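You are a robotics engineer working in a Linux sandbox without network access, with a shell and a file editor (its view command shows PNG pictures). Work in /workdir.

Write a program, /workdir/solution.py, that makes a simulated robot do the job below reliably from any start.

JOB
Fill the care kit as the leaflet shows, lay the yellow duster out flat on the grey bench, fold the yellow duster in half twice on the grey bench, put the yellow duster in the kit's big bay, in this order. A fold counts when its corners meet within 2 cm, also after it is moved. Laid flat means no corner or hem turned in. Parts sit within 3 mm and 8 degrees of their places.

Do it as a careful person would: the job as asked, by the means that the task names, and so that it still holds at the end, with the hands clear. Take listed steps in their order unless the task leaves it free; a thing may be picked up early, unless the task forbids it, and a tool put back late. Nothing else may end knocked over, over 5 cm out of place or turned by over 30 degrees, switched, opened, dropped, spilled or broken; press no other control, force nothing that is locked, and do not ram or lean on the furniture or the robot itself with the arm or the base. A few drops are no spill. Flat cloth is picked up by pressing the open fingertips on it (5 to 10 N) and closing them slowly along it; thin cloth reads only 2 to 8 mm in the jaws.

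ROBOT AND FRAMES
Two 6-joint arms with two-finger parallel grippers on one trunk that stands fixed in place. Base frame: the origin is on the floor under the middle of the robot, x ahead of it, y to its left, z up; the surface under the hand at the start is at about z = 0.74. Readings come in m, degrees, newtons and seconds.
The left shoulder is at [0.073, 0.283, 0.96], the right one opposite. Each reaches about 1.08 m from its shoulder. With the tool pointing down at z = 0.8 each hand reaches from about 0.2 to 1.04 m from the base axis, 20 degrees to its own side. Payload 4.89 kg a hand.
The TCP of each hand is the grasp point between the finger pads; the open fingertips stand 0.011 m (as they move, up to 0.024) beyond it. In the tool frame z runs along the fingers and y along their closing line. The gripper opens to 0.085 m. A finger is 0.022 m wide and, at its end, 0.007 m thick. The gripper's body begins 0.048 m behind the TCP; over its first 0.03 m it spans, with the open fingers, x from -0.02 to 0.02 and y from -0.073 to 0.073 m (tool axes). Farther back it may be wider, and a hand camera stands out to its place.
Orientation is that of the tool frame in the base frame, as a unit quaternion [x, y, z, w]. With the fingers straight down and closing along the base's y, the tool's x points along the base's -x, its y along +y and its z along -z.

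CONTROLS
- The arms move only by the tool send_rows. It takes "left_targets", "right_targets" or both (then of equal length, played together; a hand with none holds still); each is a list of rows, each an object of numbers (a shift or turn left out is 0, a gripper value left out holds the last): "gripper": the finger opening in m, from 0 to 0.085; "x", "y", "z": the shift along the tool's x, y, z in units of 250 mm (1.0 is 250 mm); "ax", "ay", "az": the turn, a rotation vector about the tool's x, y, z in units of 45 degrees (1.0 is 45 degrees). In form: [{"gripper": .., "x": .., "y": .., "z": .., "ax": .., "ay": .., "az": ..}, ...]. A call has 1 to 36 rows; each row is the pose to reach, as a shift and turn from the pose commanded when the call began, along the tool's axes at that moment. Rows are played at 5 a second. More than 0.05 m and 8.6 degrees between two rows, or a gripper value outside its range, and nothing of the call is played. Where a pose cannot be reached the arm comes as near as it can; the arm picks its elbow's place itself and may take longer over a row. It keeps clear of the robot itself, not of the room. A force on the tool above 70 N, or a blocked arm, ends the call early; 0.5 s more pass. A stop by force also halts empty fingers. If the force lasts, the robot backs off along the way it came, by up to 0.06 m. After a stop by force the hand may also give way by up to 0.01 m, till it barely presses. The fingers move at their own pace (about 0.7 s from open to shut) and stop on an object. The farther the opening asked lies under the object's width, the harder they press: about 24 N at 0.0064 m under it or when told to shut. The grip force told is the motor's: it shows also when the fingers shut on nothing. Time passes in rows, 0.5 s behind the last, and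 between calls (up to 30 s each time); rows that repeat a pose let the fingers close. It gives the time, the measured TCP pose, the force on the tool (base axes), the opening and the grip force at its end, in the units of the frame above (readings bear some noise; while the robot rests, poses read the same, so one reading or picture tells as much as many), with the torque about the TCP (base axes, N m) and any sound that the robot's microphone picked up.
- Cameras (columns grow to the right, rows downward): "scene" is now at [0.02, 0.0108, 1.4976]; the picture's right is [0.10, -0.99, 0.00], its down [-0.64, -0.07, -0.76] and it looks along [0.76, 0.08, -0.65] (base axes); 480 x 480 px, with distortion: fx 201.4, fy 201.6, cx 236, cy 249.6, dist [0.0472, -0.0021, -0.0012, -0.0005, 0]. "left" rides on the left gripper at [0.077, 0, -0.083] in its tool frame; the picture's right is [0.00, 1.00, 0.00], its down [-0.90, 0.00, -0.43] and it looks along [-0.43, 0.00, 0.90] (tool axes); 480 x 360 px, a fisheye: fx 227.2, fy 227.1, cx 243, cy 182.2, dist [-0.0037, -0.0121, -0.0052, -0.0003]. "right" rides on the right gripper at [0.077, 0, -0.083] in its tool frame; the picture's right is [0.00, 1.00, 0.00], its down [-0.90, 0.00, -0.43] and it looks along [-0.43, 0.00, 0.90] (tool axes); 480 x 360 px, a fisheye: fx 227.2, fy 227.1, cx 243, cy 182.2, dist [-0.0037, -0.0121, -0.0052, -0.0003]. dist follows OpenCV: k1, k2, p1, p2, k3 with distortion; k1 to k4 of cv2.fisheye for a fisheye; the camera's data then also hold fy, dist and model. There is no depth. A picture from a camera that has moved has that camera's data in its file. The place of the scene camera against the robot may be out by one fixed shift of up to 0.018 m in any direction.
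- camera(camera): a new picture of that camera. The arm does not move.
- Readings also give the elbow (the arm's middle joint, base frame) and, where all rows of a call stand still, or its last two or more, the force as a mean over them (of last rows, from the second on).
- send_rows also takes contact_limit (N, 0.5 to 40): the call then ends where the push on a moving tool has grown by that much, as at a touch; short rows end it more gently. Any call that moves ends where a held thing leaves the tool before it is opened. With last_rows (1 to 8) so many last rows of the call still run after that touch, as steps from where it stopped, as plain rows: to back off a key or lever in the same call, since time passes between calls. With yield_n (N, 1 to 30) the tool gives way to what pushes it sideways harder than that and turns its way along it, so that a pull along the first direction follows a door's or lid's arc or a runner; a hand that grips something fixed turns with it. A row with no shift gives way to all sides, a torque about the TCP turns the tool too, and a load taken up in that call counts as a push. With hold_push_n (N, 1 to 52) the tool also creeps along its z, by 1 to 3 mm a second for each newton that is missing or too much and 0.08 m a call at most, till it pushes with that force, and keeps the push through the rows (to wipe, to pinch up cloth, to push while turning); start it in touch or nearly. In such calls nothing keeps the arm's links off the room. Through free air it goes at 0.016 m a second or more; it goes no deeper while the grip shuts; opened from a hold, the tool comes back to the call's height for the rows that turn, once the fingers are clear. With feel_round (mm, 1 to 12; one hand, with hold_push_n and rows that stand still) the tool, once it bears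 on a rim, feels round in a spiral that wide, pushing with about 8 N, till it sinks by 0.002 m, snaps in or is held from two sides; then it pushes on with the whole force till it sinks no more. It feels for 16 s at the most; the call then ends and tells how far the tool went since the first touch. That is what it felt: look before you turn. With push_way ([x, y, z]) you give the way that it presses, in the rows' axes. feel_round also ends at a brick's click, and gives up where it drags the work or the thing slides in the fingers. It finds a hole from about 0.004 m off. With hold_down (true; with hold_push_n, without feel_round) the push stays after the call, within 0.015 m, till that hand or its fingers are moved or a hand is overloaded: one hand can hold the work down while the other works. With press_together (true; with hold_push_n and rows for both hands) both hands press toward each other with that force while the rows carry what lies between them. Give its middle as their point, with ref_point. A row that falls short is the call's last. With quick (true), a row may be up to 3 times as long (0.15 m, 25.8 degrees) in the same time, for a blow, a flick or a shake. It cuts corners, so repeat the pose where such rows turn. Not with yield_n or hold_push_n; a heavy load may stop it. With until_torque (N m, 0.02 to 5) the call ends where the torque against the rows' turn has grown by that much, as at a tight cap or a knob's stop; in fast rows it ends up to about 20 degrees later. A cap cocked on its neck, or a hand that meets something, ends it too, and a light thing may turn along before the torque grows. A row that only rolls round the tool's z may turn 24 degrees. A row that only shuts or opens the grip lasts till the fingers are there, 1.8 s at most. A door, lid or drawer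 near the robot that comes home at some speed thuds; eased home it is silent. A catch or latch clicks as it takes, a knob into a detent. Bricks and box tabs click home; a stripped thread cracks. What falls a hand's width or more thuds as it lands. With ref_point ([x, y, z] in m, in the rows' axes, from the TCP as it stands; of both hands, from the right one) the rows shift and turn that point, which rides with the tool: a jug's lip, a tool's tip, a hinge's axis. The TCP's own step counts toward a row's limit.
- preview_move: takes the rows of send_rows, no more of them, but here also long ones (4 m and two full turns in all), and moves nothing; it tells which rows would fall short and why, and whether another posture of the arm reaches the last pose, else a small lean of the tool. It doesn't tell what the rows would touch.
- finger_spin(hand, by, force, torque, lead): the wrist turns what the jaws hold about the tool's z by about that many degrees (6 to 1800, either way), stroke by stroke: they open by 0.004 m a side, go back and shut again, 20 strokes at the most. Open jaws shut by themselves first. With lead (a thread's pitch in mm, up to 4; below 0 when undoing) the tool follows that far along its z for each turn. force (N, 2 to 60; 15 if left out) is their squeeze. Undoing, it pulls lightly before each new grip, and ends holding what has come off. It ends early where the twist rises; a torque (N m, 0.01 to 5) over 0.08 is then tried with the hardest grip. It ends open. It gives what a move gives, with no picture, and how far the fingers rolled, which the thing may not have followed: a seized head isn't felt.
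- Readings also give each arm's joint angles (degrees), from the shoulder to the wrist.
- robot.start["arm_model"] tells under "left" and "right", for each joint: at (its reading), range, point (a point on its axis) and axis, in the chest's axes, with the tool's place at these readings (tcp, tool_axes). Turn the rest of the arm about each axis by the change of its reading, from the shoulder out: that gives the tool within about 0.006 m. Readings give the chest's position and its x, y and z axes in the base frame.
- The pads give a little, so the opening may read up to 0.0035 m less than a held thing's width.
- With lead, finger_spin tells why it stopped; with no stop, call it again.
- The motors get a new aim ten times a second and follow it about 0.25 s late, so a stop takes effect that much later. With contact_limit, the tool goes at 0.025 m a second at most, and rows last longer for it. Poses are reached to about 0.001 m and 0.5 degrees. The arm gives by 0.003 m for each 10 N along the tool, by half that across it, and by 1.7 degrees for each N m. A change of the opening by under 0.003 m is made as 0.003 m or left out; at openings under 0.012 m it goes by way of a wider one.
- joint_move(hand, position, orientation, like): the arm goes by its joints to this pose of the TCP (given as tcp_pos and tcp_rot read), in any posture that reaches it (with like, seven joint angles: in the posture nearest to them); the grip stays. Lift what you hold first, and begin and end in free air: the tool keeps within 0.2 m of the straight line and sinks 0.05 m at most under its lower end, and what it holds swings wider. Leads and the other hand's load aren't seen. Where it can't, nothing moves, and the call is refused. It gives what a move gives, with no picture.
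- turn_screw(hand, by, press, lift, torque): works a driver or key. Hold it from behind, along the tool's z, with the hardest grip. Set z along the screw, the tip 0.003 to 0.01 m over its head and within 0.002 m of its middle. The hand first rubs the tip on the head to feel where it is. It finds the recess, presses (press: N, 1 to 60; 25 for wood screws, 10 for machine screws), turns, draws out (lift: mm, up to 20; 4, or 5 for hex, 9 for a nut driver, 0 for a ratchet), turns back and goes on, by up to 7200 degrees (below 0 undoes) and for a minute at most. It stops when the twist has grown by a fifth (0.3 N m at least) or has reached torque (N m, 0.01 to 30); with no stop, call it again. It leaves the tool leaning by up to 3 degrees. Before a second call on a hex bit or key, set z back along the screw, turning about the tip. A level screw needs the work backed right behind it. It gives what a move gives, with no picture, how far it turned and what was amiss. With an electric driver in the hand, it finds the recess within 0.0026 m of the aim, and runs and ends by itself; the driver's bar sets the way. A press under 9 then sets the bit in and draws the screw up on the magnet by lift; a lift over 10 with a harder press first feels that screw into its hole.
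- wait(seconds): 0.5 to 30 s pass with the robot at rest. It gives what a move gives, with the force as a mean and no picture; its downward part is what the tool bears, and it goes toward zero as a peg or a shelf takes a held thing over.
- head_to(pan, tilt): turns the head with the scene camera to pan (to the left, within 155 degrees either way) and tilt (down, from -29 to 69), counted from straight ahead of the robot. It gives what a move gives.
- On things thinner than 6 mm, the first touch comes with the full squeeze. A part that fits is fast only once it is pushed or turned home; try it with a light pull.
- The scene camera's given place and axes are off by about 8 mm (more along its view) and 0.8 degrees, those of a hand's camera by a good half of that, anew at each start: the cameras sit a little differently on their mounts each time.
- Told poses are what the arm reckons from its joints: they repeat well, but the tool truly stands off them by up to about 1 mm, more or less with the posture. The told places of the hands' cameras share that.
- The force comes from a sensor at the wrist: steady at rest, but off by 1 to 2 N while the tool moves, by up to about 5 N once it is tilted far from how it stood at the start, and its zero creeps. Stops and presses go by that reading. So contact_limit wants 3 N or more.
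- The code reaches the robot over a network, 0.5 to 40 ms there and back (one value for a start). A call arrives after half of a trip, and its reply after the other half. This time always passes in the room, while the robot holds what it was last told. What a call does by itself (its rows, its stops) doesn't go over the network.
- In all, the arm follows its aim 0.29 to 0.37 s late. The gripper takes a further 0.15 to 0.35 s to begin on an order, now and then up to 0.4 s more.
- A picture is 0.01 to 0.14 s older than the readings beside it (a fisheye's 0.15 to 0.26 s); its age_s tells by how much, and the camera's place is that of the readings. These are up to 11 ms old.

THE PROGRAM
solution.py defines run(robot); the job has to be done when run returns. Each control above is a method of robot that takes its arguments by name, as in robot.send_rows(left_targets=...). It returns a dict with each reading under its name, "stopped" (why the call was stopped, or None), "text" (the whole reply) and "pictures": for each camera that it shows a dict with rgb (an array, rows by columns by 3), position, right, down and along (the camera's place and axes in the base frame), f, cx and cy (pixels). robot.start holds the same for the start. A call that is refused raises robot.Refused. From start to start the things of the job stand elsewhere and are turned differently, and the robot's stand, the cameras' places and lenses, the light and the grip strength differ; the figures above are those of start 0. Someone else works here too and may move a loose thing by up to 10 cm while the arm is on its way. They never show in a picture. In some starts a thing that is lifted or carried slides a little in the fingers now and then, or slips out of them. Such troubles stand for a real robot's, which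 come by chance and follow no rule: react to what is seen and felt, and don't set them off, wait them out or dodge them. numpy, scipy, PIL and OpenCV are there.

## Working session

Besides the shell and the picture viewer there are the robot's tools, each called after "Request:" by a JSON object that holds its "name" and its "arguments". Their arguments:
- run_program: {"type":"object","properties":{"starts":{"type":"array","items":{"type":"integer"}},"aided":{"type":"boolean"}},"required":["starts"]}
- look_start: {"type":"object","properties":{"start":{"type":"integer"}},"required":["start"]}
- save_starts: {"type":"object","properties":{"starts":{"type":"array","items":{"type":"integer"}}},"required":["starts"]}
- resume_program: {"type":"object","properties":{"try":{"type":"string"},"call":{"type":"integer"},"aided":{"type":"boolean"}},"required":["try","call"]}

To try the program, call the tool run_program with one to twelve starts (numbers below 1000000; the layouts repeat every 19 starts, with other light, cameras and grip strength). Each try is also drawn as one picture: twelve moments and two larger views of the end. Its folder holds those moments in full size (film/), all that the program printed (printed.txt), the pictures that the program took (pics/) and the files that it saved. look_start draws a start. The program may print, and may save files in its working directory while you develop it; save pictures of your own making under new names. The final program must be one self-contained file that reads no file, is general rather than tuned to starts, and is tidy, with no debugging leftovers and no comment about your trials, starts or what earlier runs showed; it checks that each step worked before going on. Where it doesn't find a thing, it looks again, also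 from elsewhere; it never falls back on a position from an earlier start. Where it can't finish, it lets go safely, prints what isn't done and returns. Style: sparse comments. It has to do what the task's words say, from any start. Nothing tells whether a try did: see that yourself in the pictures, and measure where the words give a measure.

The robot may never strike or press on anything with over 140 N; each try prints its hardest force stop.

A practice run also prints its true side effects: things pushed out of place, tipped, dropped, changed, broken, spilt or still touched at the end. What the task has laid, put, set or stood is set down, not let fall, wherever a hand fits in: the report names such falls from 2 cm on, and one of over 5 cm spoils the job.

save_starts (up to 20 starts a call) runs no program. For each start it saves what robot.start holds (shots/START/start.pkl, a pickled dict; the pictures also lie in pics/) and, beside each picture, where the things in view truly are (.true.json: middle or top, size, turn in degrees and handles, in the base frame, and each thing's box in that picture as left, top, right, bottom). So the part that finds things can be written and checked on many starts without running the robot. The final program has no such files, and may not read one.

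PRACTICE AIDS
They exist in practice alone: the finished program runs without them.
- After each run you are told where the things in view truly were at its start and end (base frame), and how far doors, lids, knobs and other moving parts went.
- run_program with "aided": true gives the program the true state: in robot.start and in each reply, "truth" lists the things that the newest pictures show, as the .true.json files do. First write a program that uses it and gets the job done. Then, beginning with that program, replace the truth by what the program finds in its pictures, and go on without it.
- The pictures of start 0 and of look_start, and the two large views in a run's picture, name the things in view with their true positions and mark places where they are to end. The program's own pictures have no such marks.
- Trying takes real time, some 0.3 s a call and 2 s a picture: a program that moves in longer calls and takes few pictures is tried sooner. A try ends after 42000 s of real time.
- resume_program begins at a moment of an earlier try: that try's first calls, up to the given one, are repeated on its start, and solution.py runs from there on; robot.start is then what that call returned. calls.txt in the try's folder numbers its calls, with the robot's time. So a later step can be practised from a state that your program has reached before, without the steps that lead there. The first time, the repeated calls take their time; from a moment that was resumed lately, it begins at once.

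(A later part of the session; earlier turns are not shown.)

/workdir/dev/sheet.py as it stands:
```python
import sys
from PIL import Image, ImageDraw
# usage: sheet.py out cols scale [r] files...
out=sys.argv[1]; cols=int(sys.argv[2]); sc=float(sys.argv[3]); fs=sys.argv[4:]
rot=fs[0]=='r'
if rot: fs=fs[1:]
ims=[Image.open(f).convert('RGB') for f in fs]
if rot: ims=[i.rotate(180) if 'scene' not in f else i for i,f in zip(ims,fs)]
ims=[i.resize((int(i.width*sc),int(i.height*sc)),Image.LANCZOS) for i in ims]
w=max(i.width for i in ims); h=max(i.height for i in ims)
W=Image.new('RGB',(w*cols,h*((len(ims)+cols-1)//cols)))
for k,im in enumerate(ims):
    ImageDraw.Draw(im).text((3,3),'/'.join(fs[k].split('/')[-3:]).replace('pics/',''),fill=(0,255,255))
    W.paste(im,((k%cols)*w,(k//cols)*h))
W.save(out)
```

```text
[15 34s 234r] laid 0.0024 0.002 [-0.8 -0.9  0.6] [-0.5  0.7  0.8] ([[0.452, 0.063, 0.741], [0.538, -0.138, 0.746], [0.717, -0.019, 0.743], [0.711, 0.146, 0.741]], 0.74, 0.779)
[19 41s 250r] it 1 area 0.824 ([[0.451, 0.062, 0.741], [0.537, -0.138, 0.746], [0.714, -0.006, 0.742], [0.728, 0.159, 0.741]], 0.76, 0.775)
  choice (np.float64(2.4293018498158485), array([0.7037, 0.1365]), array([0.4719, 0.0578]), True, -71.25196260205733) [ 87.  90. 151. 128. 150. 114.]
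  pinch left [0.7002 0.1369 0.7658] [-4.74 -2.    6.51] 0.0048 9.4
  pinch right [0.4735 0.057  0.7677] [5.68 1.72 6.69] 0.0052 22.3
[24 60s 337r] w [0.0048, 0.0024]
  hang ([[0.46, -0.107, 1.107], [0.492, -0.125, 0.843], [0.473, 0.179, 0.844], [0.448, 0.135, 1.084]], 0.13, 1.127)
[29 70s 414r] laid 0.0024 0.0024 [ -1.6 -13.4   0.6] [-1.1 13.   6.9] ([[0.708, -0.107, 0.742], [0.456, -0.11, 0.741], [0.483, 0.204, 0.741], [0.703, 0.158, 0.743]], 0.84, 0.762)
[33 78s 439r] it 2 area 0.926 ([[0.699, -0.117, 0.748], [0.457, -0.11, 0.741], [0.484, 0.205, 0.741], [0.7, 0.16, 0.743]], 0.85, 0.76)
  choice (np.float64(2.4622298800340583), array([ 0.4746, -0.1002]), array([ 0.7019, -0.1126]), True, 86.8778695378843) [ 91.  74. 198.  92.  92. 173.]
  pinch left [ 0.4805 -0.1002  0.7657] [-0.99  0.08  5.68] 0.0016 35.6
  pinch right [ 0.6972 -0.1145  0.7665] [-0.04 -0.42  5.45] 0.0016 35.8
[38 92s 488r] w [0.0016, 0.0008]
[42 100s 498r] it 3 area 0.925 ([[0.7, -0.125, 0.756], [0.454, -0.119, 0.742], [0.468, 0.19, 0.741], [0.69, 0.159, 0.743]], 0.85, 0.764)
  choice (np.float64(3.490271178545691), array([0.4732, 0.1634]), array([ 0.4638, -0.1003]), True, -2.045408488887233) [ 89. 155.  89. 221. 162.  94.  89.]
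  pinch left [0.4741 0.1636 0.7655] [-0.41 -0.06  4.83] 0.0 29.3
  pinch right [ 0.4649 -0.1014  0.7657] [-0.57  0.34  5.44] 0.002 35.8
[47 112s 536r] w [0.0, 0.002]
[51 118s 545r] it 4 area 0.926 ([[0.685, -0.137, 0.76], [0.447, -0.128, 0.741], [0.462, 0.183, 0.741], [0.684, 0.149, 0.743]], 0.85, 0.766)

start 3: the program ran to its end; ended at 121 s after 53 calls; force stops 0; side effects: none; picture: runs/007_start3/film.png
truly, at the start (base frame, m): green wax tin middle [0.834, -0.33, 0.766], turned -40.0 degrees; red wax tin middle [0.572, -0.193, 0.766], turned -76.0 degrees; oil bottle middle [0.775, -0.183, 0.79], turned -177.0 degrees; cream filler stick middle [0.596, -0.336, 0.783], turned -87.0 degrees; orange filler stick middle [0.613, -0.281, 0.783], turned -87.0 degrees; brown filler stick middle [0.695, -0.207, 0.783], turned -87.0 degrees; black filler stick middle [0.688, -0.269, 0.783], turned -87.0 degrees; round wax brush middle [0.564, -0.253, 0.788], turned -86.0 degrees; yellow duster middle [0.713, 0.032, 0.763], its own corners [[0.772, 0.046, 0.741], [0.784, -0.042, 0.744], [0.682, 0.081, 0.781], [0.681, 0.134, 0.744]], 19% lying open; grey bench top [0.845, 0.06, 0.74], turned -90.0 degrees; kit's big bay top [0.644, 0.385, 0.746], turned -90.0 degrees; care kit tray middle [0.705, 0.385, 0.751], turned -90.0 degrees; polish parts board middle [0.698, -0.268, 0.744], turned -87.0 degrees
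truly, at the end (base frame, m): green wax tin middle [0.834, -0.33, 0.766], turned -40.0 degrees; red wax tin middle [0.572, -0.193, 0.766], turned -76.0 degrees; oil bottle middle [0.775, -0.183, 0.79], turned -177.0 degrees; cream filler stick middle [0.596, -0.336, 0.783], turned -87.0 degrees; orange filler stick middle [0.613, -0.281, 0.783], turned -87.0 degrees; brown filler stick middle [0.695, -0.207, 0.783], turned -87.0 degrees; black filler stick middle [0.688, -0.269, 0.783], turned -87.0 degrees; round wax brush middle [0.564, -0.253, 0.788], turned -86.0 degrees; yellow duster middle [0.789, 0.017, 0.746], its own corners [[0.79, 0.227, 0.742], [0.709, -0.02, 0.743], [0.82, -0.019, 0.741], [0.631, 0.002, 0.741]], 44% lying open; grey bench top [0.845, 0.06, 0.74], turned -90.0 degrees; kit's big bay top [0.644, 0.385, 0.746], turned -90.0 degrees; care kit leaflet middle [1.055, 0.171, 0.873], turned -93.0 degrees; polish parts board middle [0.698, -0.268, 0.744], turned -87.0 degrees
24. 141. 267. 123. 138.  88. 217. 160.]
  pinch left [0.6997 0.1109 0.771 ] [-0.83 -1.17  6.61] 0.0092 28.5
  pinch right [ 0.6654 -0.0324  0.7674] [0.28 0.61 5.96] 0.0036 5.1
[8 20s 133r] w [0.0036, 0.0032]
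[11 26s 179r] taut 0.1526043257198334 [-0.41 -3.12 -0.2 ] [ 1.23  2.92 -0.02]
  hang ([[0.589, 0.107, 0.845], [0.604, -0.07, 0.969], [0.551, 0.075, 1.109], [0.543, 0.145, 1.114]], 0.16, 1.146)
[15 32s 236r] laid 0.0036 0.0032 [-1.4 -0.8  3.4] [-0.1  0.2  1.7] ([[0.556, 0.105, 0.741], [0.724, -0.024, 0.761], [0.773, 0.07, 0.764], [0.794, 0.14, 0.75]], 0.39, 0.784)
[19 39s 255r] it 1 area 0.443 ([[0.557, 0.105, 0.741], [0.725, -0.025, 0.761], [0.758, 0.072, 0.758], [0.798, 0.143, 0.753]], 0.41, 0.772)
  choice (np.float64(0.34058405796729074), array([0.579 , 0.0868]), array([ 0.8161, -0.0236]), False, 65.02847627495632) [ 88. 132. 244.  72. 253. 144. 130. 125. 196. 121. 135. 161.]
  pinch left [0.5798 0.0877 0.7659] [ 0.33 -0.18  6.14] 0.0016 29.9
  pinch right [ 0.8176 -0.0245  0.7674] [ 0.26 -0.63  6.06] 0.0052 4.8
[24 58s 355r] w [0.0016, 0.0028]
[27 64s 405r] taut 0.27500063793033286 [ 0.35 -2.19 -0.09] [ 0.37  2.   -0.25]
  hang ([[0.577, 0.206, 1.113], [0.576, -0.013, 0.988], [0.605, -0.029, 1.075], [0.608, 0.012, 0.92]], 0.14, 1.134)
[31 72s 466r] laid 0.0016 0.0028 [-0.8 -1.3  0.4] [-1.   1.1  4.4] ([[0.81, 0.186, 0.741], [0.713, -0.038, 0.743], [0.823, -0.025, 0.741], [0.634, -0.022, 0.741]], 0.43, 0.768)
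[35 78s 482r] it 2 area 0.479 ([[0.818, 0.202, 0.75], [0.713, -0.038, 0.743], [0.823, -0.025, 0.741], [0.634, -0.022, 0.741]], 0.44, 0.772)
  choice (np.float64(1.2453176322485382), array([0.7697, 0.1556]), array([ 0.6545, -0.014 ]), True, -34.20048413026856) [129. 111. 138. 214.  71. 150. 103. 164.]
  pinch left [0.7696 0.1544 0.7663] [-1.65 -1.75  6.43] 0.004 4.4
  pinch right [ 0.656  -0.0149  0.7654] [1.4  0.87 6.07] 0.0 24.1
[40 96s 553r] w [0.002, 0.0]
[44 102s 562r] it 3 area 0.474 ([[0.785, 0.219, 0.745], [0.71, -0.027, 0.743], [0.821, -0.02, 0.741], [0.631, -0.009, 0.741]], 0.44, 0.773)
  choice (np.float64(2.0342538004369173), array([0.7808, 0.1778]), array([ 0.6527, -0.0015]), True, -35.537677791974374) [128. 102. 171.  53.  99. 167.]
  pinch left [0.7811 0.1774 0.7675] [-0.71 -1.    6.09] 0.002 29.8
  pinch right [ 0.6533 -0.0012  0.7652] [ 0.96 -0.25  5.8 ] 0.0 24.4
[49 114s 608r] w [0.002, 0.0]
[53 121s 620r] it 4 area 0.479 ([[0.79, 0.227, 0.742], [0.709, -0.02, 0.743], [0.82, -0.019, 0.741], [0.631, 0.002, 0.741]], 0.44, 0.773)

start 4: the program crashed; ended at 94 s after 37 calls; force stops 0; side effects: duster is still touched; picture: runs/007_start4/film.png
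truly, at the start (base frame, m): green wax tin middle [0.778, -0.298, 0.763], turned 162.0 degrees; red wax tin middle [0.473, -0.229, 0.766], turned -152.0 degrees; oil bottle middle [0.666, -0.261, 0.79], turned -161.0 degrees; cream filler stick middle [0.49, -0.381, 0.783], turned -99.0 degrees; orange filler stick middle [0.518, -0.331, 0.783], turned -99.0 degrees; brown filler stick middle [0.613, -0.275, 0.783], turned -99.0 degrees; black filler stick middle [0.593, -0.335, 0.783], turned -99.0 degrees; round wax brush middle [0.669, -0.38, 0.788], turned -90.0 degrees; yellow duster middle [0.611, 0.032, 0.762], its own corners [[0.67, 0.067, 0.741], [0.701, -0.02, 0.741], [0.617, 0.049, 0.799], [0.584, 0.129, 0.741]], 21% lying open; grey bench top [0.745, 0.01, 0.74], turned -90.0 degrees; kit's big bay top [0.544, 0.335, 0.746], turned -90.0 degrees; polish parts board middle [0.603, -0.336, 0.744], turned -99.0 degrees; care kit tray middle [0.605, 0.335, 0.751], turned -90.0 degrees; care kit leaflet middle [0.929, 0.115, 0.873], turned -100.0 degrees
truly, at the end (base frame, m): green wax tin middle [0.778, -0.298, 0.763], turned 162.0 degrees; red wax tin middle [0.473, -0.229, 0.766], turned -152.0 degrees; oil bottle middle [0.666, -0.261, 0.79], turned -161.0 degrees; cream filler stick middle [0.49, -0.381, 0.783], turned -99.0 degrees; orange filler stick middle [0.518, -0.331, 0.783], turned -99.0 degrees; brown filler stick middle [0.613, -0.275, 0.783], turned -99.0 degrees; black filler stick middle [0.593, -0.335, 0.783], turned -99.0 degrees; round wax brush middle [0.669, -0.38, 0.788], turned -90.0 degrees; yellow duster middle [0.612, 0.029, 0.742], its own corners [[0.68, -0.13, 0.743], [0.456, -0.115, 0.742], [0.485, 0.201, 0.741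], [0.694, 0.15, 0.743]], 82% lying open; grey bench top [0.745, 0.01, 0.74], turned -90.0 degrees; kit's big bay top [0.544, 0.335, 0.746], turned -90.0 degrees; care kit leaflet middle [0.929, 0.115, 0.873], turned -100.0 degrees; care kit tray middle [0.605, 0.335, 0.751], turned -90.0 degrees; polish parts board middle [0.603, -0.336, 0.744], turned -99.0 degrees
.741]], 0.21, 0.812)
  choice (np.float64(0.21321775736576648), array([0.6035, 0.1167]), array([ 0.5561, -0.0277]), False, -18.176414113602164) [ 89. 215. 142.  80. 244. 136. 140. 129. 259. 148. 134. 116. 257.  80. 223. 129.]
  pinch left [0.6036 0.1157 0.7672] [-0.55 -0.85  5.36] 0.0109 1.0
  pinch right [ 0.5567 -0.0279  0.7682] [-0.36 -0.17  4.52] 0.0128 0.1
[8 17s 74r] w [0.0029, 0.0019]
[11 24s 122r] taut 0.19871146436258397 [ 0.25 -2.83 -0.25] [ 0.14  2.56 -0.05]
  hang ([[0.443, 0.07, 0.828], [0.485, -0.137, 0.913], [0.48, -0.012, 1.119], [0.46, 0.158, 1.115]], 0.19, 1.136)
[15 31s 170r] laid 0.0019 0.0019 [ 0.3 -0.6 -0.1] [-1.5  0.6  4.9] ([[0.419, 0.049, 0.742], [0.511, -0.113, 0.741], [0.737, -0.008, 0.747], [0.704, 0.15, 0.745]], 0.72, 0.762)
[19 38s 193r] it 1 area 0.819 ([[0.419, 0.049, 0.742], [0.513, -0.113, 0.741], [0.73, -0.004, 0.742], [0.702, 0.173, 0.741]], 0.74, 0.766)
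  choice (np.float64(2.9239913442309637), array([0.6853, 0.1438]), array([0.4472, 0.0409]), True, -66.62875806893527) [ 87. 107. 195. 140. 166. 119. 149. 212.  85.]
  pinch left [0.6857 0.1434 0.7666] [-0.57  0.14  6.43] 0.0035 5.7
  pinch right [0.4482 0.0401 0.7655] [ 0.13 -0.47  6.18] 0.0 29.7
[24 58s 287r] w [0.0019, 0.0]
[28 64s 299r] it 2 area 0.839 ([[0.43, 0.067, 0.747], [0.512, -0.112, 0.741], [0.741, 0.009, 0.742], [0.709, 0.18, 0.741]], 0.76, 0.768)
  choice (np.float64(2.9569174424410463), array([0.6893, 0.1525]), array([0.4567, 0.06  ]), True, -68.3068317819438) [ 89. 114. 149. 162. 117. 140. 221.  88.]
  pinch left [0.6888 0.1523 0.7665] [-1.26 -1.24  6.46] 0.0038 3.8
  pinch right [0.4569 0.0592 0.7658] [0.14 0.31 6.29] 0.0013 36.9
[33 83s 384r] w [0.0026, 0.0013]
  hang ([[0.443, -0.13, 1.097], [0.493, -0.128, 0.848], [0.507, 0.181, 0.858], [0.444, 0.149, 1.107]], 0.17, 1.131)
Traceback (most recent call last):
  File "solution.py", line 343, in run
    rig.move(route(pose(front+0.1,0.82,D),pose(front+0.27,0.79,D),pose(front+0.31,0.772,D)),speed=0.12)
    ~~~~~~~~^^^^^^^^^^^^^^^^^^^^^^^^^^^^^^^^^^^^^^^^^^^^^^^^^^^^^^^^^^^^^^^^^^^^^^^^^^^^^^^^^^^^^^^^^^^
  File "solution.py", line 226, in move
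    raise Trouble(stopped)
<run_path>.Trouble: stopped in row 16 (right hand): the held thing left the tool; the commanded pose is now the measured one

start 5: the program crashed; ended at 35 s after 13 calls; force stops 0; side effects: duster is still touched; picture: runs/007_start5/film.png
truly, at the start (base frame, m): green wax tin middle [0.552, -0.305, 0.766], turned -106.0 degrees; red wax tin middle [0.419, -0.189, 0.766], turned 151.0 degrees; oil bottle middle [0.587, -0.181, 0.79], turned 21.0 degrees; cream filler stick middle [0.447, -0.321, 0.783], turned -81.0 degrees; orange filler stick middle [0.459, -0.265, 0.783], turned -81.0 degrees; brown filler stick middle [0.532, -0.183, 0.783], turned -81.0 degrees; black filler stick middle [0.531, -0.245, 0.783], turned -81.0 degrees; round wax brush middle [0.71, -0.241, 0.78], turned -5.0 degrees; yellow duster middle [0.524, 0.035, 0.764], its own corners [[0.578, 0.054, 0.741], [0.593, -0.029, 0.741], [0.506, 0.065, 0.807], [0.545, 0.136, 0.741]], 20% lying open; grey bench top [0.695, 0.06, 0.74], turned -90.0 degrees; kit's big bay top [0.494, 0.385, 0.746], turned -90.0 degrees; polish parts board middle [0.541, -0.244, 0.744], turned -81.0 degrees; care kit tray middle [0.555, 0.385, 0.751], turned -90.0 degrees; care kit leaflet middle [0.842, 0.028, 0.873], turned -84.0 degrees
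truly, at the end (base frame, m): green wax tin middle [0.552, -0.305, 0.766], turned -106.0 degrees; red wax tin middle [0.419, -0.189, 0.766], turned 151.0 degrees; oil bottle middle [0.587, -0.181, 0.79], turned 21.0 degrees; cream filler stick middle [0.447, -0.321, 0.783], turned -81.0 degrees; orange filler stick middle [0.459, -0.265, 0.783], turned -81.0 degrees; brown filler stick middle [0.532, -0.183, 0.783], turned -81.0 degrees; black filler stick middle [0.531, -0.245, 0.783], turned -81.0 degrees; round wax brush middle [0.71, -0.241, 0.78], turned -5.0 degrees; yellow duster middle [0.334, 0.012, 0.895], its own corners [[0.312, 0.008, 0.751], [0.346, -0.173, 0.943], [0.382, -0.005, 0.777], [0.35, 0.203, 0.958]], 22% lying open; grey bench top [0.695, 0.06, 0.74], turned -90.0 degrees; kit's big bay top [0.494, 0.385, 0.746], turned -90.0 degrees; polish parts board middle [0.541, -0.244, 0.744], turned -81.0 degrees; care kit tray middle [0.555, 0.385, 0.751], turned -90.0 degrees
[3 4s 4r] it 0 area 0.206 ([[0.578, 0.054, 0.741], [0.593, -0.029, 0.741], [0.506, 0.065, 0.807], [0.545, 0.136, 0.741]], 0.2, 0.821)
  choice (np.float64(0.2237271645809673), array([0.5406, 0.1133]), array([ 0.582 , -0.0094]), False, 18.636909175525176) [108. 224. 148.  88. 235. 109. 224. 112. 203.  98. 120. 210. 103.]
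  pinch left [0.5409 0.1125 0.7659] [-0.45  0.25  5.99] 0.0036 5.8
  pinch right [ 0.5824 -0.0096  0.7676] [-0.26 -0.86  6.09] 0.0032 8.3
[8 22s 132r] w [0.0029, 0.0032]
[11 33s 204r] taut 0.3858036426980174 [-0.37 -2.53 -0.19] [-0.14  3.26 -0.42]
  hang ([[0.395, 0.049, 0.941], [0.421, -0.15, 1.11], [0.465, 0.034, 0.993], [0.429, 0.261, 1.115]], 0.21, 1.142)
Traceback (most recent call last):
  File "solution.py", line 342, in run
    rig.move(route(pose(front-0.03,1.14,D),pose(front-0.03,0.88,D)))
    ~~~~~~~~^^^^^^^^^^^^^^^^^^^^^^^^^^^^^^^^^^^^^^^^^^^^^^^^^^^^^^^^
  File "solution.py", line 226, in move
    raise Trouble(stopped)
<run_path>.Trouble: the left hand fell short

start 6: the program ran to its end; ended at 116 s after 51 calls; force stops 0; side effects: none; picture: runs/007_start6/film.png
truly, at the start (base frame, m): green wax tin middle [0.892, -0.367, 0.763], turned -48.0 degrees; red wax tin middle [0.668, -0.29, 0.766], turned -83.0 degrees; oil bottle middle [0.802, -0.334, 0.79], turned -70.0 degrees; cream filler stick middle [0.617, -0.42, 0.783], turned -97.0 degrees; orange filler stick middle [0.643, -0.369, 0.783], turned -97.0 degrees; brown filler stick middle [0.736, -0.309, 0.783], turned -97.0 degrees; black filler stick middle [0.719, -0.37, 0.783], turned -97.0 degrees; round wax brush middle [0.81, -0.434, 0.788], turned -83.0 degrees; yellow duster middle [0.729, -0.072, 0.761], its own corners [[0.77, -0.007, 0.741], [0.832, -0.082, 0.743], [0.684, -0.051, 0.79], [0.663, 0.025, 0.741]], 21% lying open; grey bench top [0.895, -0.04, 0.74], turned -90.0 degrees; kit's big bay top [0.694, 0.285, 0.746], turned -90.0 degrees; polish parts board middle [0.729, -0.371, 0.744], turned -97.0 degrees; care kit tray middle [0.755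, 0.285, 0.751], turned -90.0 degrees
truly, at the end (base frame, m): green wax tin middle [0.892, -0.367, 0.763], turned -48.0 degrees; red wax tin middle [0.668, -0.29, 0.766], turned -83.0 degrees; oil bottle middle [0.802, -0.334, 0.79], turned -70.0 degrees; cream filler stick middle [0.617, -0.42, 0.783], turned -97.0 degrees; orange filler stick middle [0.643, -0.369, 0.783], turned -97.0 degrees; brown filler stick middle [0.736, -0.309, 0.783], turned -97.0 degrees; black filler stick middle [0.719, -0.37, 0.783], turned -97.0 degrees; round wax brush middle [0.81, -0.434, 0.788], turned -83.0 degrees; yellow duster middle [0.784, -0.031, 0.744], its own corners [[0.844, -0.177, 0.743], [0.658, -0.168, 0.741], [0.646, 0.132, 0.741], [0.832, 0.097, 0.742]], 78% lying open; grey bench top [0.895, -0.04, 0.74], turned -90.0 degrees; kit's big bay top [0.694, 0.285, 0.746], turned -90.0 degrees; care kit leaflet middle [1.071, -0.017, 0.873], turned -96.0 degrees
-0.0076]), array([ 0.718 , -0.1566]), False, 16.167910779593683) [ 99. 133. 207. 123.  93. 231. 127.  90. 260. 133. 105. 134. 319. 107.]
  pinch left [ 0.6751 -0.0087  0.7672] [ 0.26 -0.6   5.19] 0.0011 41.4
  pinch right [ 0.7184 -0.1571  0.7662] [0.   0.16 5.08] 0.0019 41.7
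[8 18s 78r] w [0.0011, 0.0019]
[11 24s 121r] taut 0.1904041138828529 [-0.01 -1.84  0.16] [ 0.98  2.59 -0.49]
  hang ([[0.592, 0.009, 0.857], [0.64, -0.196, 0.947], [0.589, -0.111, 1.03], [0.6, 0.082, 1.094]], 0.17, 1.13)
[15 31s 165r] laid 0.0011 0.0019 [ 0.  -0.8  0.8] [0.4 1.3 0.8] ([[0.596, 0.002, 0.753], [0.758, -0.167, 0.741], [0.772, -0.117, 0.744], [0.851, 0.081, 0.763]], 0.59, 0.773)
[19 38s 182r] it 1 area 0.685 ([[0.595, 0.005, 0.748], [0.756, -0.167, 0.741], [0.77, -0.114, 0.746], [0.88, 0.123, 0.741]], 0.65, 0.782)
  choice (np.float64(1.6790470270052351), array([0.8156, 0.0839]), array([ 0.6261, -0.0026]), True, -65.4622715234222) [ 87. 128. 118. 101. 279. 125. 208. 123. 112. 159.]
  pinch left [0.8158 0.0849 0.7658] [-0.59  0.32  6.34] 0.0019 41.3
  pinch right [ 0.6289 -0.0036  0.7644] [0.19 0.26 6.46] 0.0016 1.4
[24 57s 267r] w [0.0019, 0.0]
[28 63s 278r] it 2 area 0.671 ([[0.605, 0.024, 0.741], [0.755, -0.166, 0.741], [0.773, -0.106, 0.745], [0.863, 0.124, 0.741]], 0.64, 0.782)
  choice (np.float64(1.4965327935355601), array([0.7902, 0.0792]), array([0.6366, 0.0127]), True, -66.58788583069733) [ 90. 124.  93. 210. 139. 152. 105. 167.]
  pinch left [0.7908 0.0802 0.7664] [1.16 0.49 6.3 ] 0.0 33.8
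  pinch right [0.6372 0.0136 0.7643] [-0.33 -0.88  6.37] 0.0024 6.3
[33 80s 357r] w [0.0, 0.0019]
[37 86s 368r] it 3 area 0.664 ([[0.603, 0.036, 0.741], [0.742, -0.16, 0.741], [0.761, -0.101, 0.743], [0.854, 0.131, 0.741]], 0.63, 0.781)
  choice (np.float64(1.6176497669086864), array([0.8371, 0.0952]), array([0.6354, 0.0221]), True, -70.09265644817465) [ 96. 169. 131. 116. 143. 149.  96.]
  pinch left [0.838  0.0951 0.766 ] [0.12 0.47 5.8 ] 0.0019 41.8
  pinch right [0.6353 0.0226 0.7643] [-0.35 -0.31  5.7 ] 0.0024 42.0
[42 99s 412r] w [0.0019, 0.0024]
  hang ([[0.594, -0.152, 1.101], [0.643, -0.186, 0.867], [0.641, 0.122, 0.869], [0.586, 0.075, 1.101]], 0.18, 1.131)
[47 109s 482r] laid 0.0019 0.0019 [0.3 0.4 0.7] [ 0.7  0.2 -0.1] ([[0.842, -0.16, 0.743], [0.658, -0.168, 0.741], [0.646, 0.132, 0.741], [0.835, 0.081, 0.742]], 0.77, 0.763)
[51 116s 496r] it 4 area 0.806 ([[0.844, -0.177, 0.743], [0.658, -0.168, 0.741], [0.646, 0.132, 0.741], [0.832, 0.097, 0.742]], 0.78, 0.761)

start 7: the program crashed; ended at 31 s after 13 calls; force stops 0; side effects: duster is still touched; picture: runs/007_start7/film.png
truly, at the start (base frame, m): green wax tin middle [0.569, -0.404, 0.766], turned 20.0 degrees; red wax tin middle [0.388, -0.284, 0.766], turned -99.0 degrees; oil bottle middle [0.499, -0.431, 0.79], turned 47.0 degrees; cream filler stick middle [0.414, -0.422, 0.783], turned -88.0 degrees; orange filler stick middle [0.432, -0.368, 0.783], turned -88.0 degrees; brown filler stick middle [0.515, -0.295, 0.783], turned -88.0 degrees; black filler stick middle [0.507, -0.357, 0.783], turned -88.0 degrees; round wax brush middle [0.703, -0.298, 0.78], turned 75.0 degrees; yellow duster middle [0.47, -0.079, 0.758], its own corners [[0.526, -0.046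, 0.741], [0.581, -0.102, 0.741], [0.399, -0.061, 0.741], [0.449, 0.02, 0.741]], 23% lying open; grey bench top [0.695, -0.04, 0.74], turned -90.0 degrees; kit's big bay top [0.494, 0.285, 0.746], turned -90.0 degrees; polish parts board middle [0.517, -0.357, 0.744], turned -88.0 degrees; care kit tray middle [0.555, 0.285, 0.751], turned -90.0 degrees; care kit leaflet middle [0.85, 0.002, 0.873], turned -88.0 degrees
truly, at the end (base frame, m): green wax tin middle [0.569, -0.404, 0.766], turned 20.0 degrees; red wax tin middle [0.388, -0.284, 0.766], turned -99.0 degrees; oil bottle middle [0.499, -0.431, 0.79], turned 47.0 degrees; cream filler stick middle [0.414, -0.422, 0.783], turned -88.0 degrees; orange filler stick middle [0.432, -0.368, 0.783], turned -88.0 degrees; brown filler stick middle [0.515, -0.295, 0.783], turned -88.0 degrees; black filler stick middle [0.507, -0.357, 0.783], turned -88.0 degrees; round wax brush middle [0.703, -0.298, 0.78], turned 75.0 degrees; yellow duster middle [0.331, -0.052, 0.829], its own corners [[0.376, -0.171, 0.741], [0.327, -0.144, 0.938], [0.334, 0.078, 0.887], [0.341, 0.071, 0.669]], 17% lying open; grey bench top [0.695, -0.04, 0.74], turned -90.0 degrees; kit's big bay top [0.494, 0.285, 0.746], turned -90.0 degrees; polish parts board middle [0.517, -0.357, 0.744], turned -88.0 degrees; care kit tray middle [0.555, 0.285, 0.751], turned -90.0 degrees
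[3 4s 5r] it 0 area 0.245 ([[0.526, -0.046, 0.741], [0.581, -0.102, 0.741], [0.399, -0.061, 0.741], [0.449, 0.02, 0.741]], 0.23, 0.801)
  choice (np.float64(0.2868889371722276), array([ 0.3719, -0.0799]), array([ 0.5578, -0.0933]), False, 85.8849603341564) [ 95. 118.  45. 262. 272.  99. 257. 133.  99. 124. 262. 134. 123. 129. 331. 112. 104.]
  pinch left [ 0.3723 -0.0805  0.7672] [-0.43 -0.12  6.04] 0.0027 2.7
  pinch right [ 0.5576 -0.0931  0.7676] [-0.63  0.22  6.23] 0.0036 25.7
[8 22s 123r] w [0.0024, 0.0032]
[11 29s 175r] taut 0.23140247563691402 [ 0.38 -2.27 -0.02] [-0.34  2.57 -0.28]
  hang ([[0.428, -0.186, 0.859], [0.402, -0.165, 1.116], [0.421, 0.086, 1.082], [0.436, 0.1, 0.866]], 0.12, 1.131)
Traceback (most recent call last):
  File "solution.py", line 342, in run
    rig.move(route(pose(front-0.03,1.14,D),pose(front-0.03,0.88,D)))
    ~~~~~~~~^^^^^^^^^^^^^^^^^^^^^^^^^^^^^^^^^^^^^^^^^^^^^^^^^^^^^^^^
  File "solution.py", line 226, in move
    raise Trouble(stopped)
<run_path>.Trouble: the left hand fell short

start 8: the program crashed; ended at 9 s after 5 calls; force stops 0; side effects: none; picture: runs/007_start8/film.png
truly, at the start (base frame, m): green wax tin middle [0.798, -0.36, 0.766], turned 40.0 degrees; red wax tin middle [0.526, -0.306, 0.766], turned -83.0 degrees; oil bottle middle [0.595, -0.259, 0.79], turned -162.0 degrees; cream filler stick middle [0.571, -0.386, 0.783], turned -88.0 degrees; orange filler stick middle [0.588, -0.331, 0.783], turned -88.0 degrees; brown filler stick middle [0.671, -0.258, 0.783], turned -88.0 degrees; black filler stick middle [0.663, -0.32, 0.783], turned -88.0 degrees; round wax brush middle [0.492, -0.362, 0.78], turned 65.0 degrees; yellow duster middle [0.574, 0.037, 0.761], its own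 corners [[0.627, 0.062, 0.741], [0.672, -0.006, 0.741], [0.542, 0.08, 0.784], [0.516, 0.113, 0.741]], 20% lying open; grey bench top [0.795, 0.01, 0.74], turned -90.0 degrees; kit's big bay top [0.594, 0.335, 0.746], turned -90.0 degrees; polish parts board middle [0.673, -0.32, 0.744], turned -88.0 degrees; care kit tray middle [0.655, 0.335, 0.751], turned -90.0 degrees
truly, at the end (base frame, m): green wax tin middle [0.798, -0.36, 0.766], turned 40.0 degrees; red wax tin middle [0.526, -0.306, 0.766], turned -83.0 degrees; oil bottle middle [0.595, -0.259, 0.79], turned -162.0 degrees; cream filler stick middle [0.571, -0.386, 0.783], turned -88.0 degrees; orange filler stick middle [0.588, -0.331, 0.783], turned -88.0 degrees; brown filler stick middle [0.671, -0.258, 0.783], turned -88.0 degrees; black filler stick middle [0.663, -0.32, 0.783], turned -88.0 degrees; round wax brush middle [0.492, -0.362, 0.78], turned 65.0 degrees; yellow duster middle [0.574, 0.037, 0.761], its own corners [[0.627, 0.062, 0.741], [0.672, -0.006, 0.741], [0.542, 0.08, 0.784], [0.516, 0.113, 0.741]], 20% lying open; grey bench top [0.795, 0.01, 0.74], turned -90.0 degrees; kit's big bay top [0.594, 0.335, 0.746], turned -90.0 degrees; care kit tray middle [0.655, 0.335, 0.751], turned -90.0 degrees; care kit leaflet middle [0.943, -0.018, 0.873], turned -89.0 degrees; polish parts board middle [0.673, -0.32, 0.744], turned -88.0 degrees
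[3 4s 4r] it 0 area 0.164 ([[0.627, 0.062, 0.741], [0.672, -0.006, 0.741], [0.542, 0.08, 0.784], [0.516, 0.113, 0.741]], 0.2, 0.804)
  choice (np.float64(0.19495987365422954), array([0.5024, 0.0923]), array([0.636 , 0.0813]), False, 85.29017018658988) [ 75. 152. 234. 119. 135. 142.  38. 276. 249. 202.  96. 109. 108. 272. 239. 261.  51. 138. 282. 279.  40.  91. 156. 255. 142.]
Traceback (most recent call last):
  File "solution.py", line 326, in run
    ok=pinch(rig,{L:(p,down(yaw)),R:(q,down(yaw))})
  File "solution.py", line 282, in pinch
    rig.move({a:[(at(a.p,max(a.p[2],0.90)),),(at(p,0.88),R,PINCH),(at(p,BENCH+fingertip(PINCH)+0.012),)] for a,(p,R) in spots.items()})
    ~~~~~~~~^^^^^^^^^^^^^^^^^^^^^^^^^^^^^^^^^^^^^^^^^^^^^^^^^^^^^^^^^^^^^^^^^^^^^^^^^^^^^^^^^^^^^^^^^^^^^^^^^^^^^^^^^^^^^^^^^^^^^^^^^^^
  File "solution.py", line 226, in move
    raise Trouble(stopped)
<run_path>.Trouble: the left hand fell short

start 9: the program crashed; ended at 95 s after 39 calls; force stops 0; side effects: duster is still touched; picture: runs/007_start9/film.png
truly, at the start (base frame, m): green wax tin middle [0.76, -0.415, 0.766], turned 0.0 degrees; red wax tin middle [0.51, -0.291, 0.766], turned -68.0 degrees; oil bottle middle [0.752, -0.339, 0.79], turned -177.0 degrees; cream filler stick middle [0.533, -0.435, 0.783], turned -85.0 degrees; orange filler stick middle [0.548, -0.379, 0.783], turned -85.0 degrees; brown filler stick middle [0.626, -0.302, 0.783], turned -85.0 degrees; black filler stick middle [0.622, -0.365, 0.783], turned -85.0 degrees; round wax brush middle [0.681, -0.296, 0.788], turned -171.0 degrees; yellow duster middle [0.623, -0.025, 0.763], its own corners [[0.66, 0.036, 0.741], [0.718, -0.036, 0.742], [0.592, -0.006, 0.794], [0.532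, 0.024, 0.742]], 18% lying open; grey bench top [0.795, -0.04, 0.74], turned -90.0 degrees; kit's big bay top [0.594, 0.285, 0.746], turned -90.0 degrees; polish parts board middle [0.632, -0.364, 0.744], turned -85.0 degrees; care kit tray middle [0.655, 0.285, 0.751], turned -90.0 degrees
truly, at the end (base frame, m): green wax tin middle [0.76, -0.415, 0.766], turned 0.0 degrees; red wax tin middle [0.51, -0.291, 0.766], turned -68.0 degrees; oil bottle middle [0.752, -0.339, 0.79], turned -177.0 degrees; cream filler stick middle [0.533, -0.435, 0.783], turned -85.0 degrees; orange filler stick middle [0.548, -0.379, 0.783], turned -85.0 degrees; brown filler stick middle [0.626, -0.302, 0.783], turned -85.0 degrees; black filler stick middle [0.622, -0.365, 0.783], turned -85.0 degrees; round wax brush middle [0.681, -0.296, 0.788], turned -171.0 degrees; yellow duster middle [0.732, -0.07, 0.748], its own corners [[0.67, 0.057, 0.758], [0.766, -0.201, 0.778], [0.602, -0.206, 0.741], [0.718, -0.063, 0.746]], 39% lying open; grey bench top [0.795, -0.04, 0.74], turned -90.0 degrees; kit's big bay top [0.594, 0.285, 0.746], turned -90.0 degrees; care kit leaflet middle [0.978, -0.06, 0.873], turned -98.0 degrees; polish parts board middle [0.632, -0.364, 0.744], turned -85.0 degrees; care kit tray middle [0.655, 0.285, 0.751], turned -90.0 degrees
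ght [ 0.6131 -0.1036  0.7669] [-0.8  -0.39  6.22] 0.0041 11.7
[8 23s 153r] w [0.0035, 0.0027]
[11 30s 215r] taut 0.2625004504500848 [ 0.48 -2.25 -0.05] [-0.21  2.27 -0.32]
  hang ([[0.507, 0.1, 1.108], [0.509, -0.103, 0.943], [0.478, -0.208, 1.056], [0.471, 0.014, 0.974]], 0.18, 1.131)
[15 37s 270r] laid 0.0035 0.0027 [-0.6 -1.6  1.2] [-0.5  1.5  0.1] ([[0.759, 0.094, 0.742], [0.604, -0.11, 0.741], [0.707, -0.201, 0.742], [0.604, 0.005, 0.741]], 0.37, 0.778)
[19 44s 289r] it 1 area 0.419 ([[0.763, 0.093, 0.741], [0.604, -0.109, 0.741], [0.706, -0.201, 0.742], [0.607, 0.006, 0.741]], 0.39, 0.776)
  choice (np.float64(0.33135936145052575), array([0.7717, 0.0822]), array([ 0.6264, -0.1088]), False, -37.269256289937175) [101. 213. 113. 138. 167. 203. 111. 101. 200.  94. 232.  94. 213.]
  pinch left [0.7728 0.083  0.7671] [-0.01 -0.79  5.84] 0.0016 40.9
  pinch right [ 0.628  -0.1101  0.7645] [-0.1   0.54  5.88] 0.0019 40.7
[24 57s 355r] w [0.0016, 0.0019]
[27 64s 396r] taut 0.3024015280366495 [ 0.07 -2.63 -0.02] [-0.13  2.95 -0.52]
  hang ([[0.477, 0.087, 1.052], [0.501, -0.198, 1.117], [0.584, -0.172, 0.924], [0.472, -0.044, 1.07]], 0.24, 1.129)
[31 70s 437r] laid 0.0016 0.0019 [-0.7 -0.3  1. ] [-0.5  1.  -0.4] ([[0.669, 0.085, 0.753], [0.751, -0.194, 0.748], [0.598, -0.198, 0.741], [0.701, -0.055, 0.747]], 0.38, 0.763)
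[35 77s 451r] it 2 area 0.419 ([[0.676, 0.079, 0.759], [0.751, -0.208, 0.741], [0.598, -0.198, 0.741], [0.708, -0.057, 0.747]], 0.4, 0.769)
  choice (np.float64(1.976162150892255), array([0.7684, 0.0464]), array([ 0.7827, -0.1857]), True, 3.524635061698717) [ 83. 213. 210. 135.  92. 158.  94. 106. 219. 130.]
  pinch left [0.7688 0.0466 0.7675] [-0.05 -0.36  6.14] 0.0016 0.6
  pinch right [ 0.7834 -0.1861  0.7655] [-0.85  1.96  6.51] 0.0041 11.7
Traceback (most recent call last):
  File "solution.py", line 326, in run
    ok=pinch(rig,{L:(p,down(yaw)),R:(q,down(yaw))})
  File "solution.py", line 285, in pinch
    rig.move({a:[(a.p+0.03*UP,None,0.0)] for a in spots},speed=0.08)
    ~~~~~~~~^^^^^^^^^^^^^^^^^^^^^^^^^^^^^^^^^^^^^^^^^^^^^^^^^^^^^^^^
  File "solution.py", line 226, in move
    raise Trouble(stopped)
<run_path>.Trouble: stopped in row 2 (left hand): the held thing left the tool; the commanded pose is now the measured one

start 10: the program crashed; ended at 82 s after 34 calls; force stops 0; side effects: duster is still touched; picture: runs/007_start10/film.png
truly, at the start (base frame, m): green wax tin middle [0.633, -0.327, 0.766], turned 154.0 degrees; red wax tin middle [0.395, -0.347, 0.763], turned 18.0 degrees; oil bottle middle [0.602, -0.246, 0.79], turned -179.0 degrees; cream filler stick middle [0.456, -0.381, 0.783], turned -86.0 degrees; orange filler stick middle [0.473, -0.326, 0.783], turned -86.0 degrees; brown filler stick middle [0.552, -0.25, 0.783], turned -86.0 degrees; black filler stick middle [0.547, -0.312, 0.783], turned -86.0 degrees; round wax brush middle [0.745, -0.252, 0.753], turned -85.0 degrees; yellow duster middle [0.538, -0.036, 0.762], its own corners [[0.598, 0.028, 0.741], [0.641, -0.07, 0.745], [0.504, -0.014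, 0.798], [0.517, 0.04, 0.744]], 21% lying open; grey bench top [0.695, 0.01, 0.74], turned -90.0 degrees; kit's big bay top [0.494, 0.335, 0.746], turned -90.0 degrees; polish parts board middle [0.557, -0.312, 0.744], turned -86.0 degrees; care kit tray middle [0.555, 0.335, 0.751], turned -90.0 degrees; care kit leaflet middle [0.852, 0.115, 0.873], turned -94.0 degrees
truly, at the end (base frame, m): green wax tin middle [0.633, -0.327, 0.766], turned 154.0 degrees; red wax tin middle [0.395, -0.347, 0.763], turned 18.0 degrees; oil bottle middle [0.602, -0.246, 0.79], turned -179.0 degrees; cream filler stick middle [0.456, -0.381, 0.783], turned -86.0 degrees; orange filler stick middle [0.473, -0.326, 0.783], turned -86.0 degrees; brown filler stick middle [0.552, -0.25, 0.783], turned -86.0 degrees; black filler stick middle [0.547, -0.312, 0.783], turned -86.0 degrees; round wax brush middle [0.745, -0.252, 0.753], turned -85.0 degrees; yellow duster middle [0.44, 0.122, 0.933], its own corners [[0.434, 0.11, 1.111], [0.404, 0.154, 0.858], [0.44, 0.187, 0.742], [0.422, 0.195, 0.895]], 12% lying open; grey bench top [0.695, 0.01, 0.74], turned -90.0 degrees; kit's big bay top [0.494, 0.335, 0.746], turned -90.0 degrees
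 -0.07, 0.745], [0.504, -0.014, 0.798], [0.517, 0.04, 0.744]], 0.21, 0.804)
  choice (np.float64(0.25670776271031703), array([0.5082, 0.0332]), array([ 0.5018, -0.1138]), False, -2.4804818979713446) [ 98. 207. 147.  96. 143. 259. 135. 108. 128. 260. 137.  76. 215. 254. 131.  87. 220.]
  pinch left [0.5087 0.0326 0.7685] [-0.19 -0.96  6.  ] 0.0029 43.8
  pinch right [ 0.5022 -0.1133  0.7675] [-0.13  0.96  6.3 ] 0.0033 13.0
[8 21s 133r] w [0.0024, 0.0029]
[11 28s 183r] taut 0.20910022311456994 [ 0.19 -2.9  -0.05] [-0.51  2.98 -0.2 ]
  hang ([[0.377, 0.067, 0.865], [0.474, -0.136, 0.958], [0.403, -0.022, 1.117], [0.416, 0.135, 1.091]], 0.2, 1.136)
[15 34s 231r] laid 0.0024 0.0029 [-0.3 -0.4  0.1] [-1.   0.3  0.9] ([[0.393, -0.008, 0.741], [0.602, -0.064, 0.741], [0.653, -0.017, 0.759], [0.662, 0.144, 0.747]], 0.64, 0.771)
[19 41s 250r] it 1 area 0.719 ([[0.395, -0.007, 0.741], [0.606, -0.065, 0.741], [0.648, -0.022, 0.763], [0.661, 0.151, 0.752]], 0.65, 0.77)
  choice (np.float64(1.46165566130481), array([0.5585, 0.0933]), array([ 0.4243, -0.0022]), True, -54.55808108183993) [ 93. 167. 134. 223. 137. 101. 138. 251. 127. 164. 102. 164.]
  pinch left [0.5589 0.0933 0.766 ] [-1.35 -1.1   6.42] 0.0029 9.3
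  pinch right [ 0.4252 -0.0029  0.7654] [-0.42  0.61  6.35] 0.0009 1.3
[24 57s 322r] w [0.0029, 0.0009]
[28 63s 333r] it 2 area 0.697 ([[0.407, 0.017, 0.741], [0.607, -0.065, 0.741], [0.645, -0.016, 0.754], [0.643, 0.154, 0.752]], 0.63, 0.77)
  choice (np.float64(1.3600127048436126), array([0.4314, 0.005 ]), array([ 0.5078, -0.1076]), True, 34.13147465983127) [ 90. 128. 220. 132. 104. 132. 251. 126. 165. 102. 170.]
  pinch left [0.4319 0.0051 0.766 ] [-0.39 -0.52  6.23] 0.0024 5.0
  pinch right [ 0.5086 -0.1071  0.7658] [-0.47  0.23  6.25] 0.002 8.0
[33 79s 405r] w [0.0015, 0.0015]
Traceback (most recent call last):
  File "solution.py", line 337, in run
    rig.move(route(pose(mid[0],0.92,D,yaw,mid[1]),pose(front+0.1,1.12,D,yaw/2),pose(front+0.06,1.14,D)))
    ~~~~~~~~^^^^^^^^^^^^^^^^^^^^^^^^^^^^^^^^^^^^^^^^^^^^^^^^^^^^^^^^^^^^^^^^^^^^^^^^^^^^^^^^^^^^^^^^^^^^
  File "solution.py", line 226, in move
    raise Trouble(stopped)
<run_path>.Trouble: stopped in row 13 (right hand): the held thing left the tool; the commanded pose is now the measured one

start 12: the program crashed; ended at 37 s after 17 calls; force stops 0; side effects: none; picture: runs/007_start12/film.png
truly, at the start (base frame, m): green wax tin middle [0.908, -0.16, 0.766], turned 33.0 degrees; red wax tin middle [0.697, -0.173, 0.766], turned 14.0 degrees; oil bottle middle [0.554, -0.174, 0.757], turned -93.0 degrees; cream filler stick middle [0.66, -0.286, 0.783], turned -92.0 degrees; orange filler stick middle [0.682, -0.233, 0.783], turned -92.0 degrees; brown filler stick middle [0.77, -0.166, 0.783], turned -92.0 degrees; black filler stick middle [0.758, -0.228, 0.783], turned -92.0 degrees; round wax brush middle [0.82, -0.233, 0.788], turned -114.0 degrees; yellow duster middle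 [0.669, 0.15, 0.76], its own corners [[0.712, 0.197, 0.741], [0.767, 0.139, 0.741], [0.623, 0.169, 0.782], [0.61, 0.225, 0.741]], 20% lying open; grey bench top [0.895, 0.11, 0.74], turned -90.0 degrees; kit's big bay top [0.694, 0.435, 0.746], turned -90.0 degrees; polish parts board middle [0.768, -0.228, 0.744], turned -92.0 degrees; care kit tray middle [0.755, 0.435, 0.751], turned -90.0 degrees
truly, at the end (base frame, m): green wax tin middle [0.908, -0.16, 0.766], turned 33.0 degrees; red wax tin middle [0.697, -0.173, 0.766], turned 14.0 degrees; oil bottle middle [0.554, -0.174, 0.757], turned -93.0 degrees; cream filler stick middle [0.66, -0.286, 0.783], turned -92.0 degrees; orange filler stick middle [0.682, -0.233, 0.783], turned -92.0 degrees; brown filler stick middle [0.77, -0.166, 0.783], turned -92.0 degrees; black filler stick middle [0.758, -0.228, 0.783], turned -92.0 degrees; round wax brush middle [0.82, -0.233, 0.788], turned -114.0 degrees; yellow duster middle [0.775, 0.099, 0.745], its own corners [[0.576, 0.155, 0.741], [0.68, 0.019, 0.741], [0.859, 0.134, 0.765], [0.878, 0.248, 0.741]], 62% lying open; grey bench top [0.895, 0.11, 0.74], turned -90.0 degrees; kit's big bay top [0.694, 0.435, 0.746], turned -90.0 degrees; care kit leaflet middle [1.073, 0.176, 0.873], turned -89.0 degrees; care kit tray middle [0.755, 0.435, 0.751], turned -90.0 degrees; polish parts board middle [0.768, -0.228, 0.744], turned -92.0 degrees
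[3 4s 5r] it 0 area 0.223 ([[0.712, 0.197, 0.741], [0.767, 0.139, 0.741], [0.623, 0.169, 0.782], [0.61, 0.225, 0.741]], 0.2, 0.806)
  choice (np.float64(0.2329318522174445), array([0.6271, 0.2125]), array([0.6642, 0.0715]), False, 14.712935237299348) [126. 121. 219. 124. 100. 151. 270. 116.  88. 229. 144. 131. 113. 317.  92.]
  pinch left [0.6275 0.2118 0.7727] [-0.15 -0.79  6.97] 0.002 33.9
  pinch right [0.6644 0.072  0.7677] [-0.33 -0.05  6.19] 0.0029 13.1
[8 21s 117r] w [0.002, 0.0029]
[11 27s 157r] taut 0.16500361107488926 [ 0.02 -2.9  -0.09] [-0.43  2.47 -0.03]
  hang ([[0.59, 0.111, 0.821], [0.631, 0.011, 0.928], [0.597, 0.122, 1.112], [0.604, 0.244, 1.097]], 0.14, 1.143)
[15 34s 206r] laid 0.002 0.0029 [-1.5 -0.8  3.5] [-0.2  0.3  0.2] ([[0.574, 0.153, 0.741], [0.68, 0.019, 0.741], [0.853, 0.126, 0.757], [0.866, 0.219, 0.778]], 0.6, 0.779)
Traceback (most recent call last):
  File "solution.py", line 314, in run
    v,o=top(); spy.say('it',it,'area',round(o.area/SIDE**2,3),spy.duster())
        ~~~^^
  File "solution.py", line 310, in top
    rig.move({b:[(at(b.p,max(b.p[2],0.95)),)] for b in rig.arms})
    ~~~~~~~~^^^^^^^^^^^^^^^^^^^^^^^^^^^^^^^^^^^^^^^^^^^^^^^^^^^^^
  File "solution.py", line 226, in move
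    raise Trouble(stopped)
<run_path>.Trouble: the left hand fell short
```

```bash
cd /workdir; python3 dev/sheet.py dev/a.png 5 0.68 runs/007_start{2,6,3,1}/top?.png runs/007_start0/top?.png runs/007_start4/top{1,2}.png runs/007_start{9,10}/top{1,2}.png
```

```text
(no output)
```

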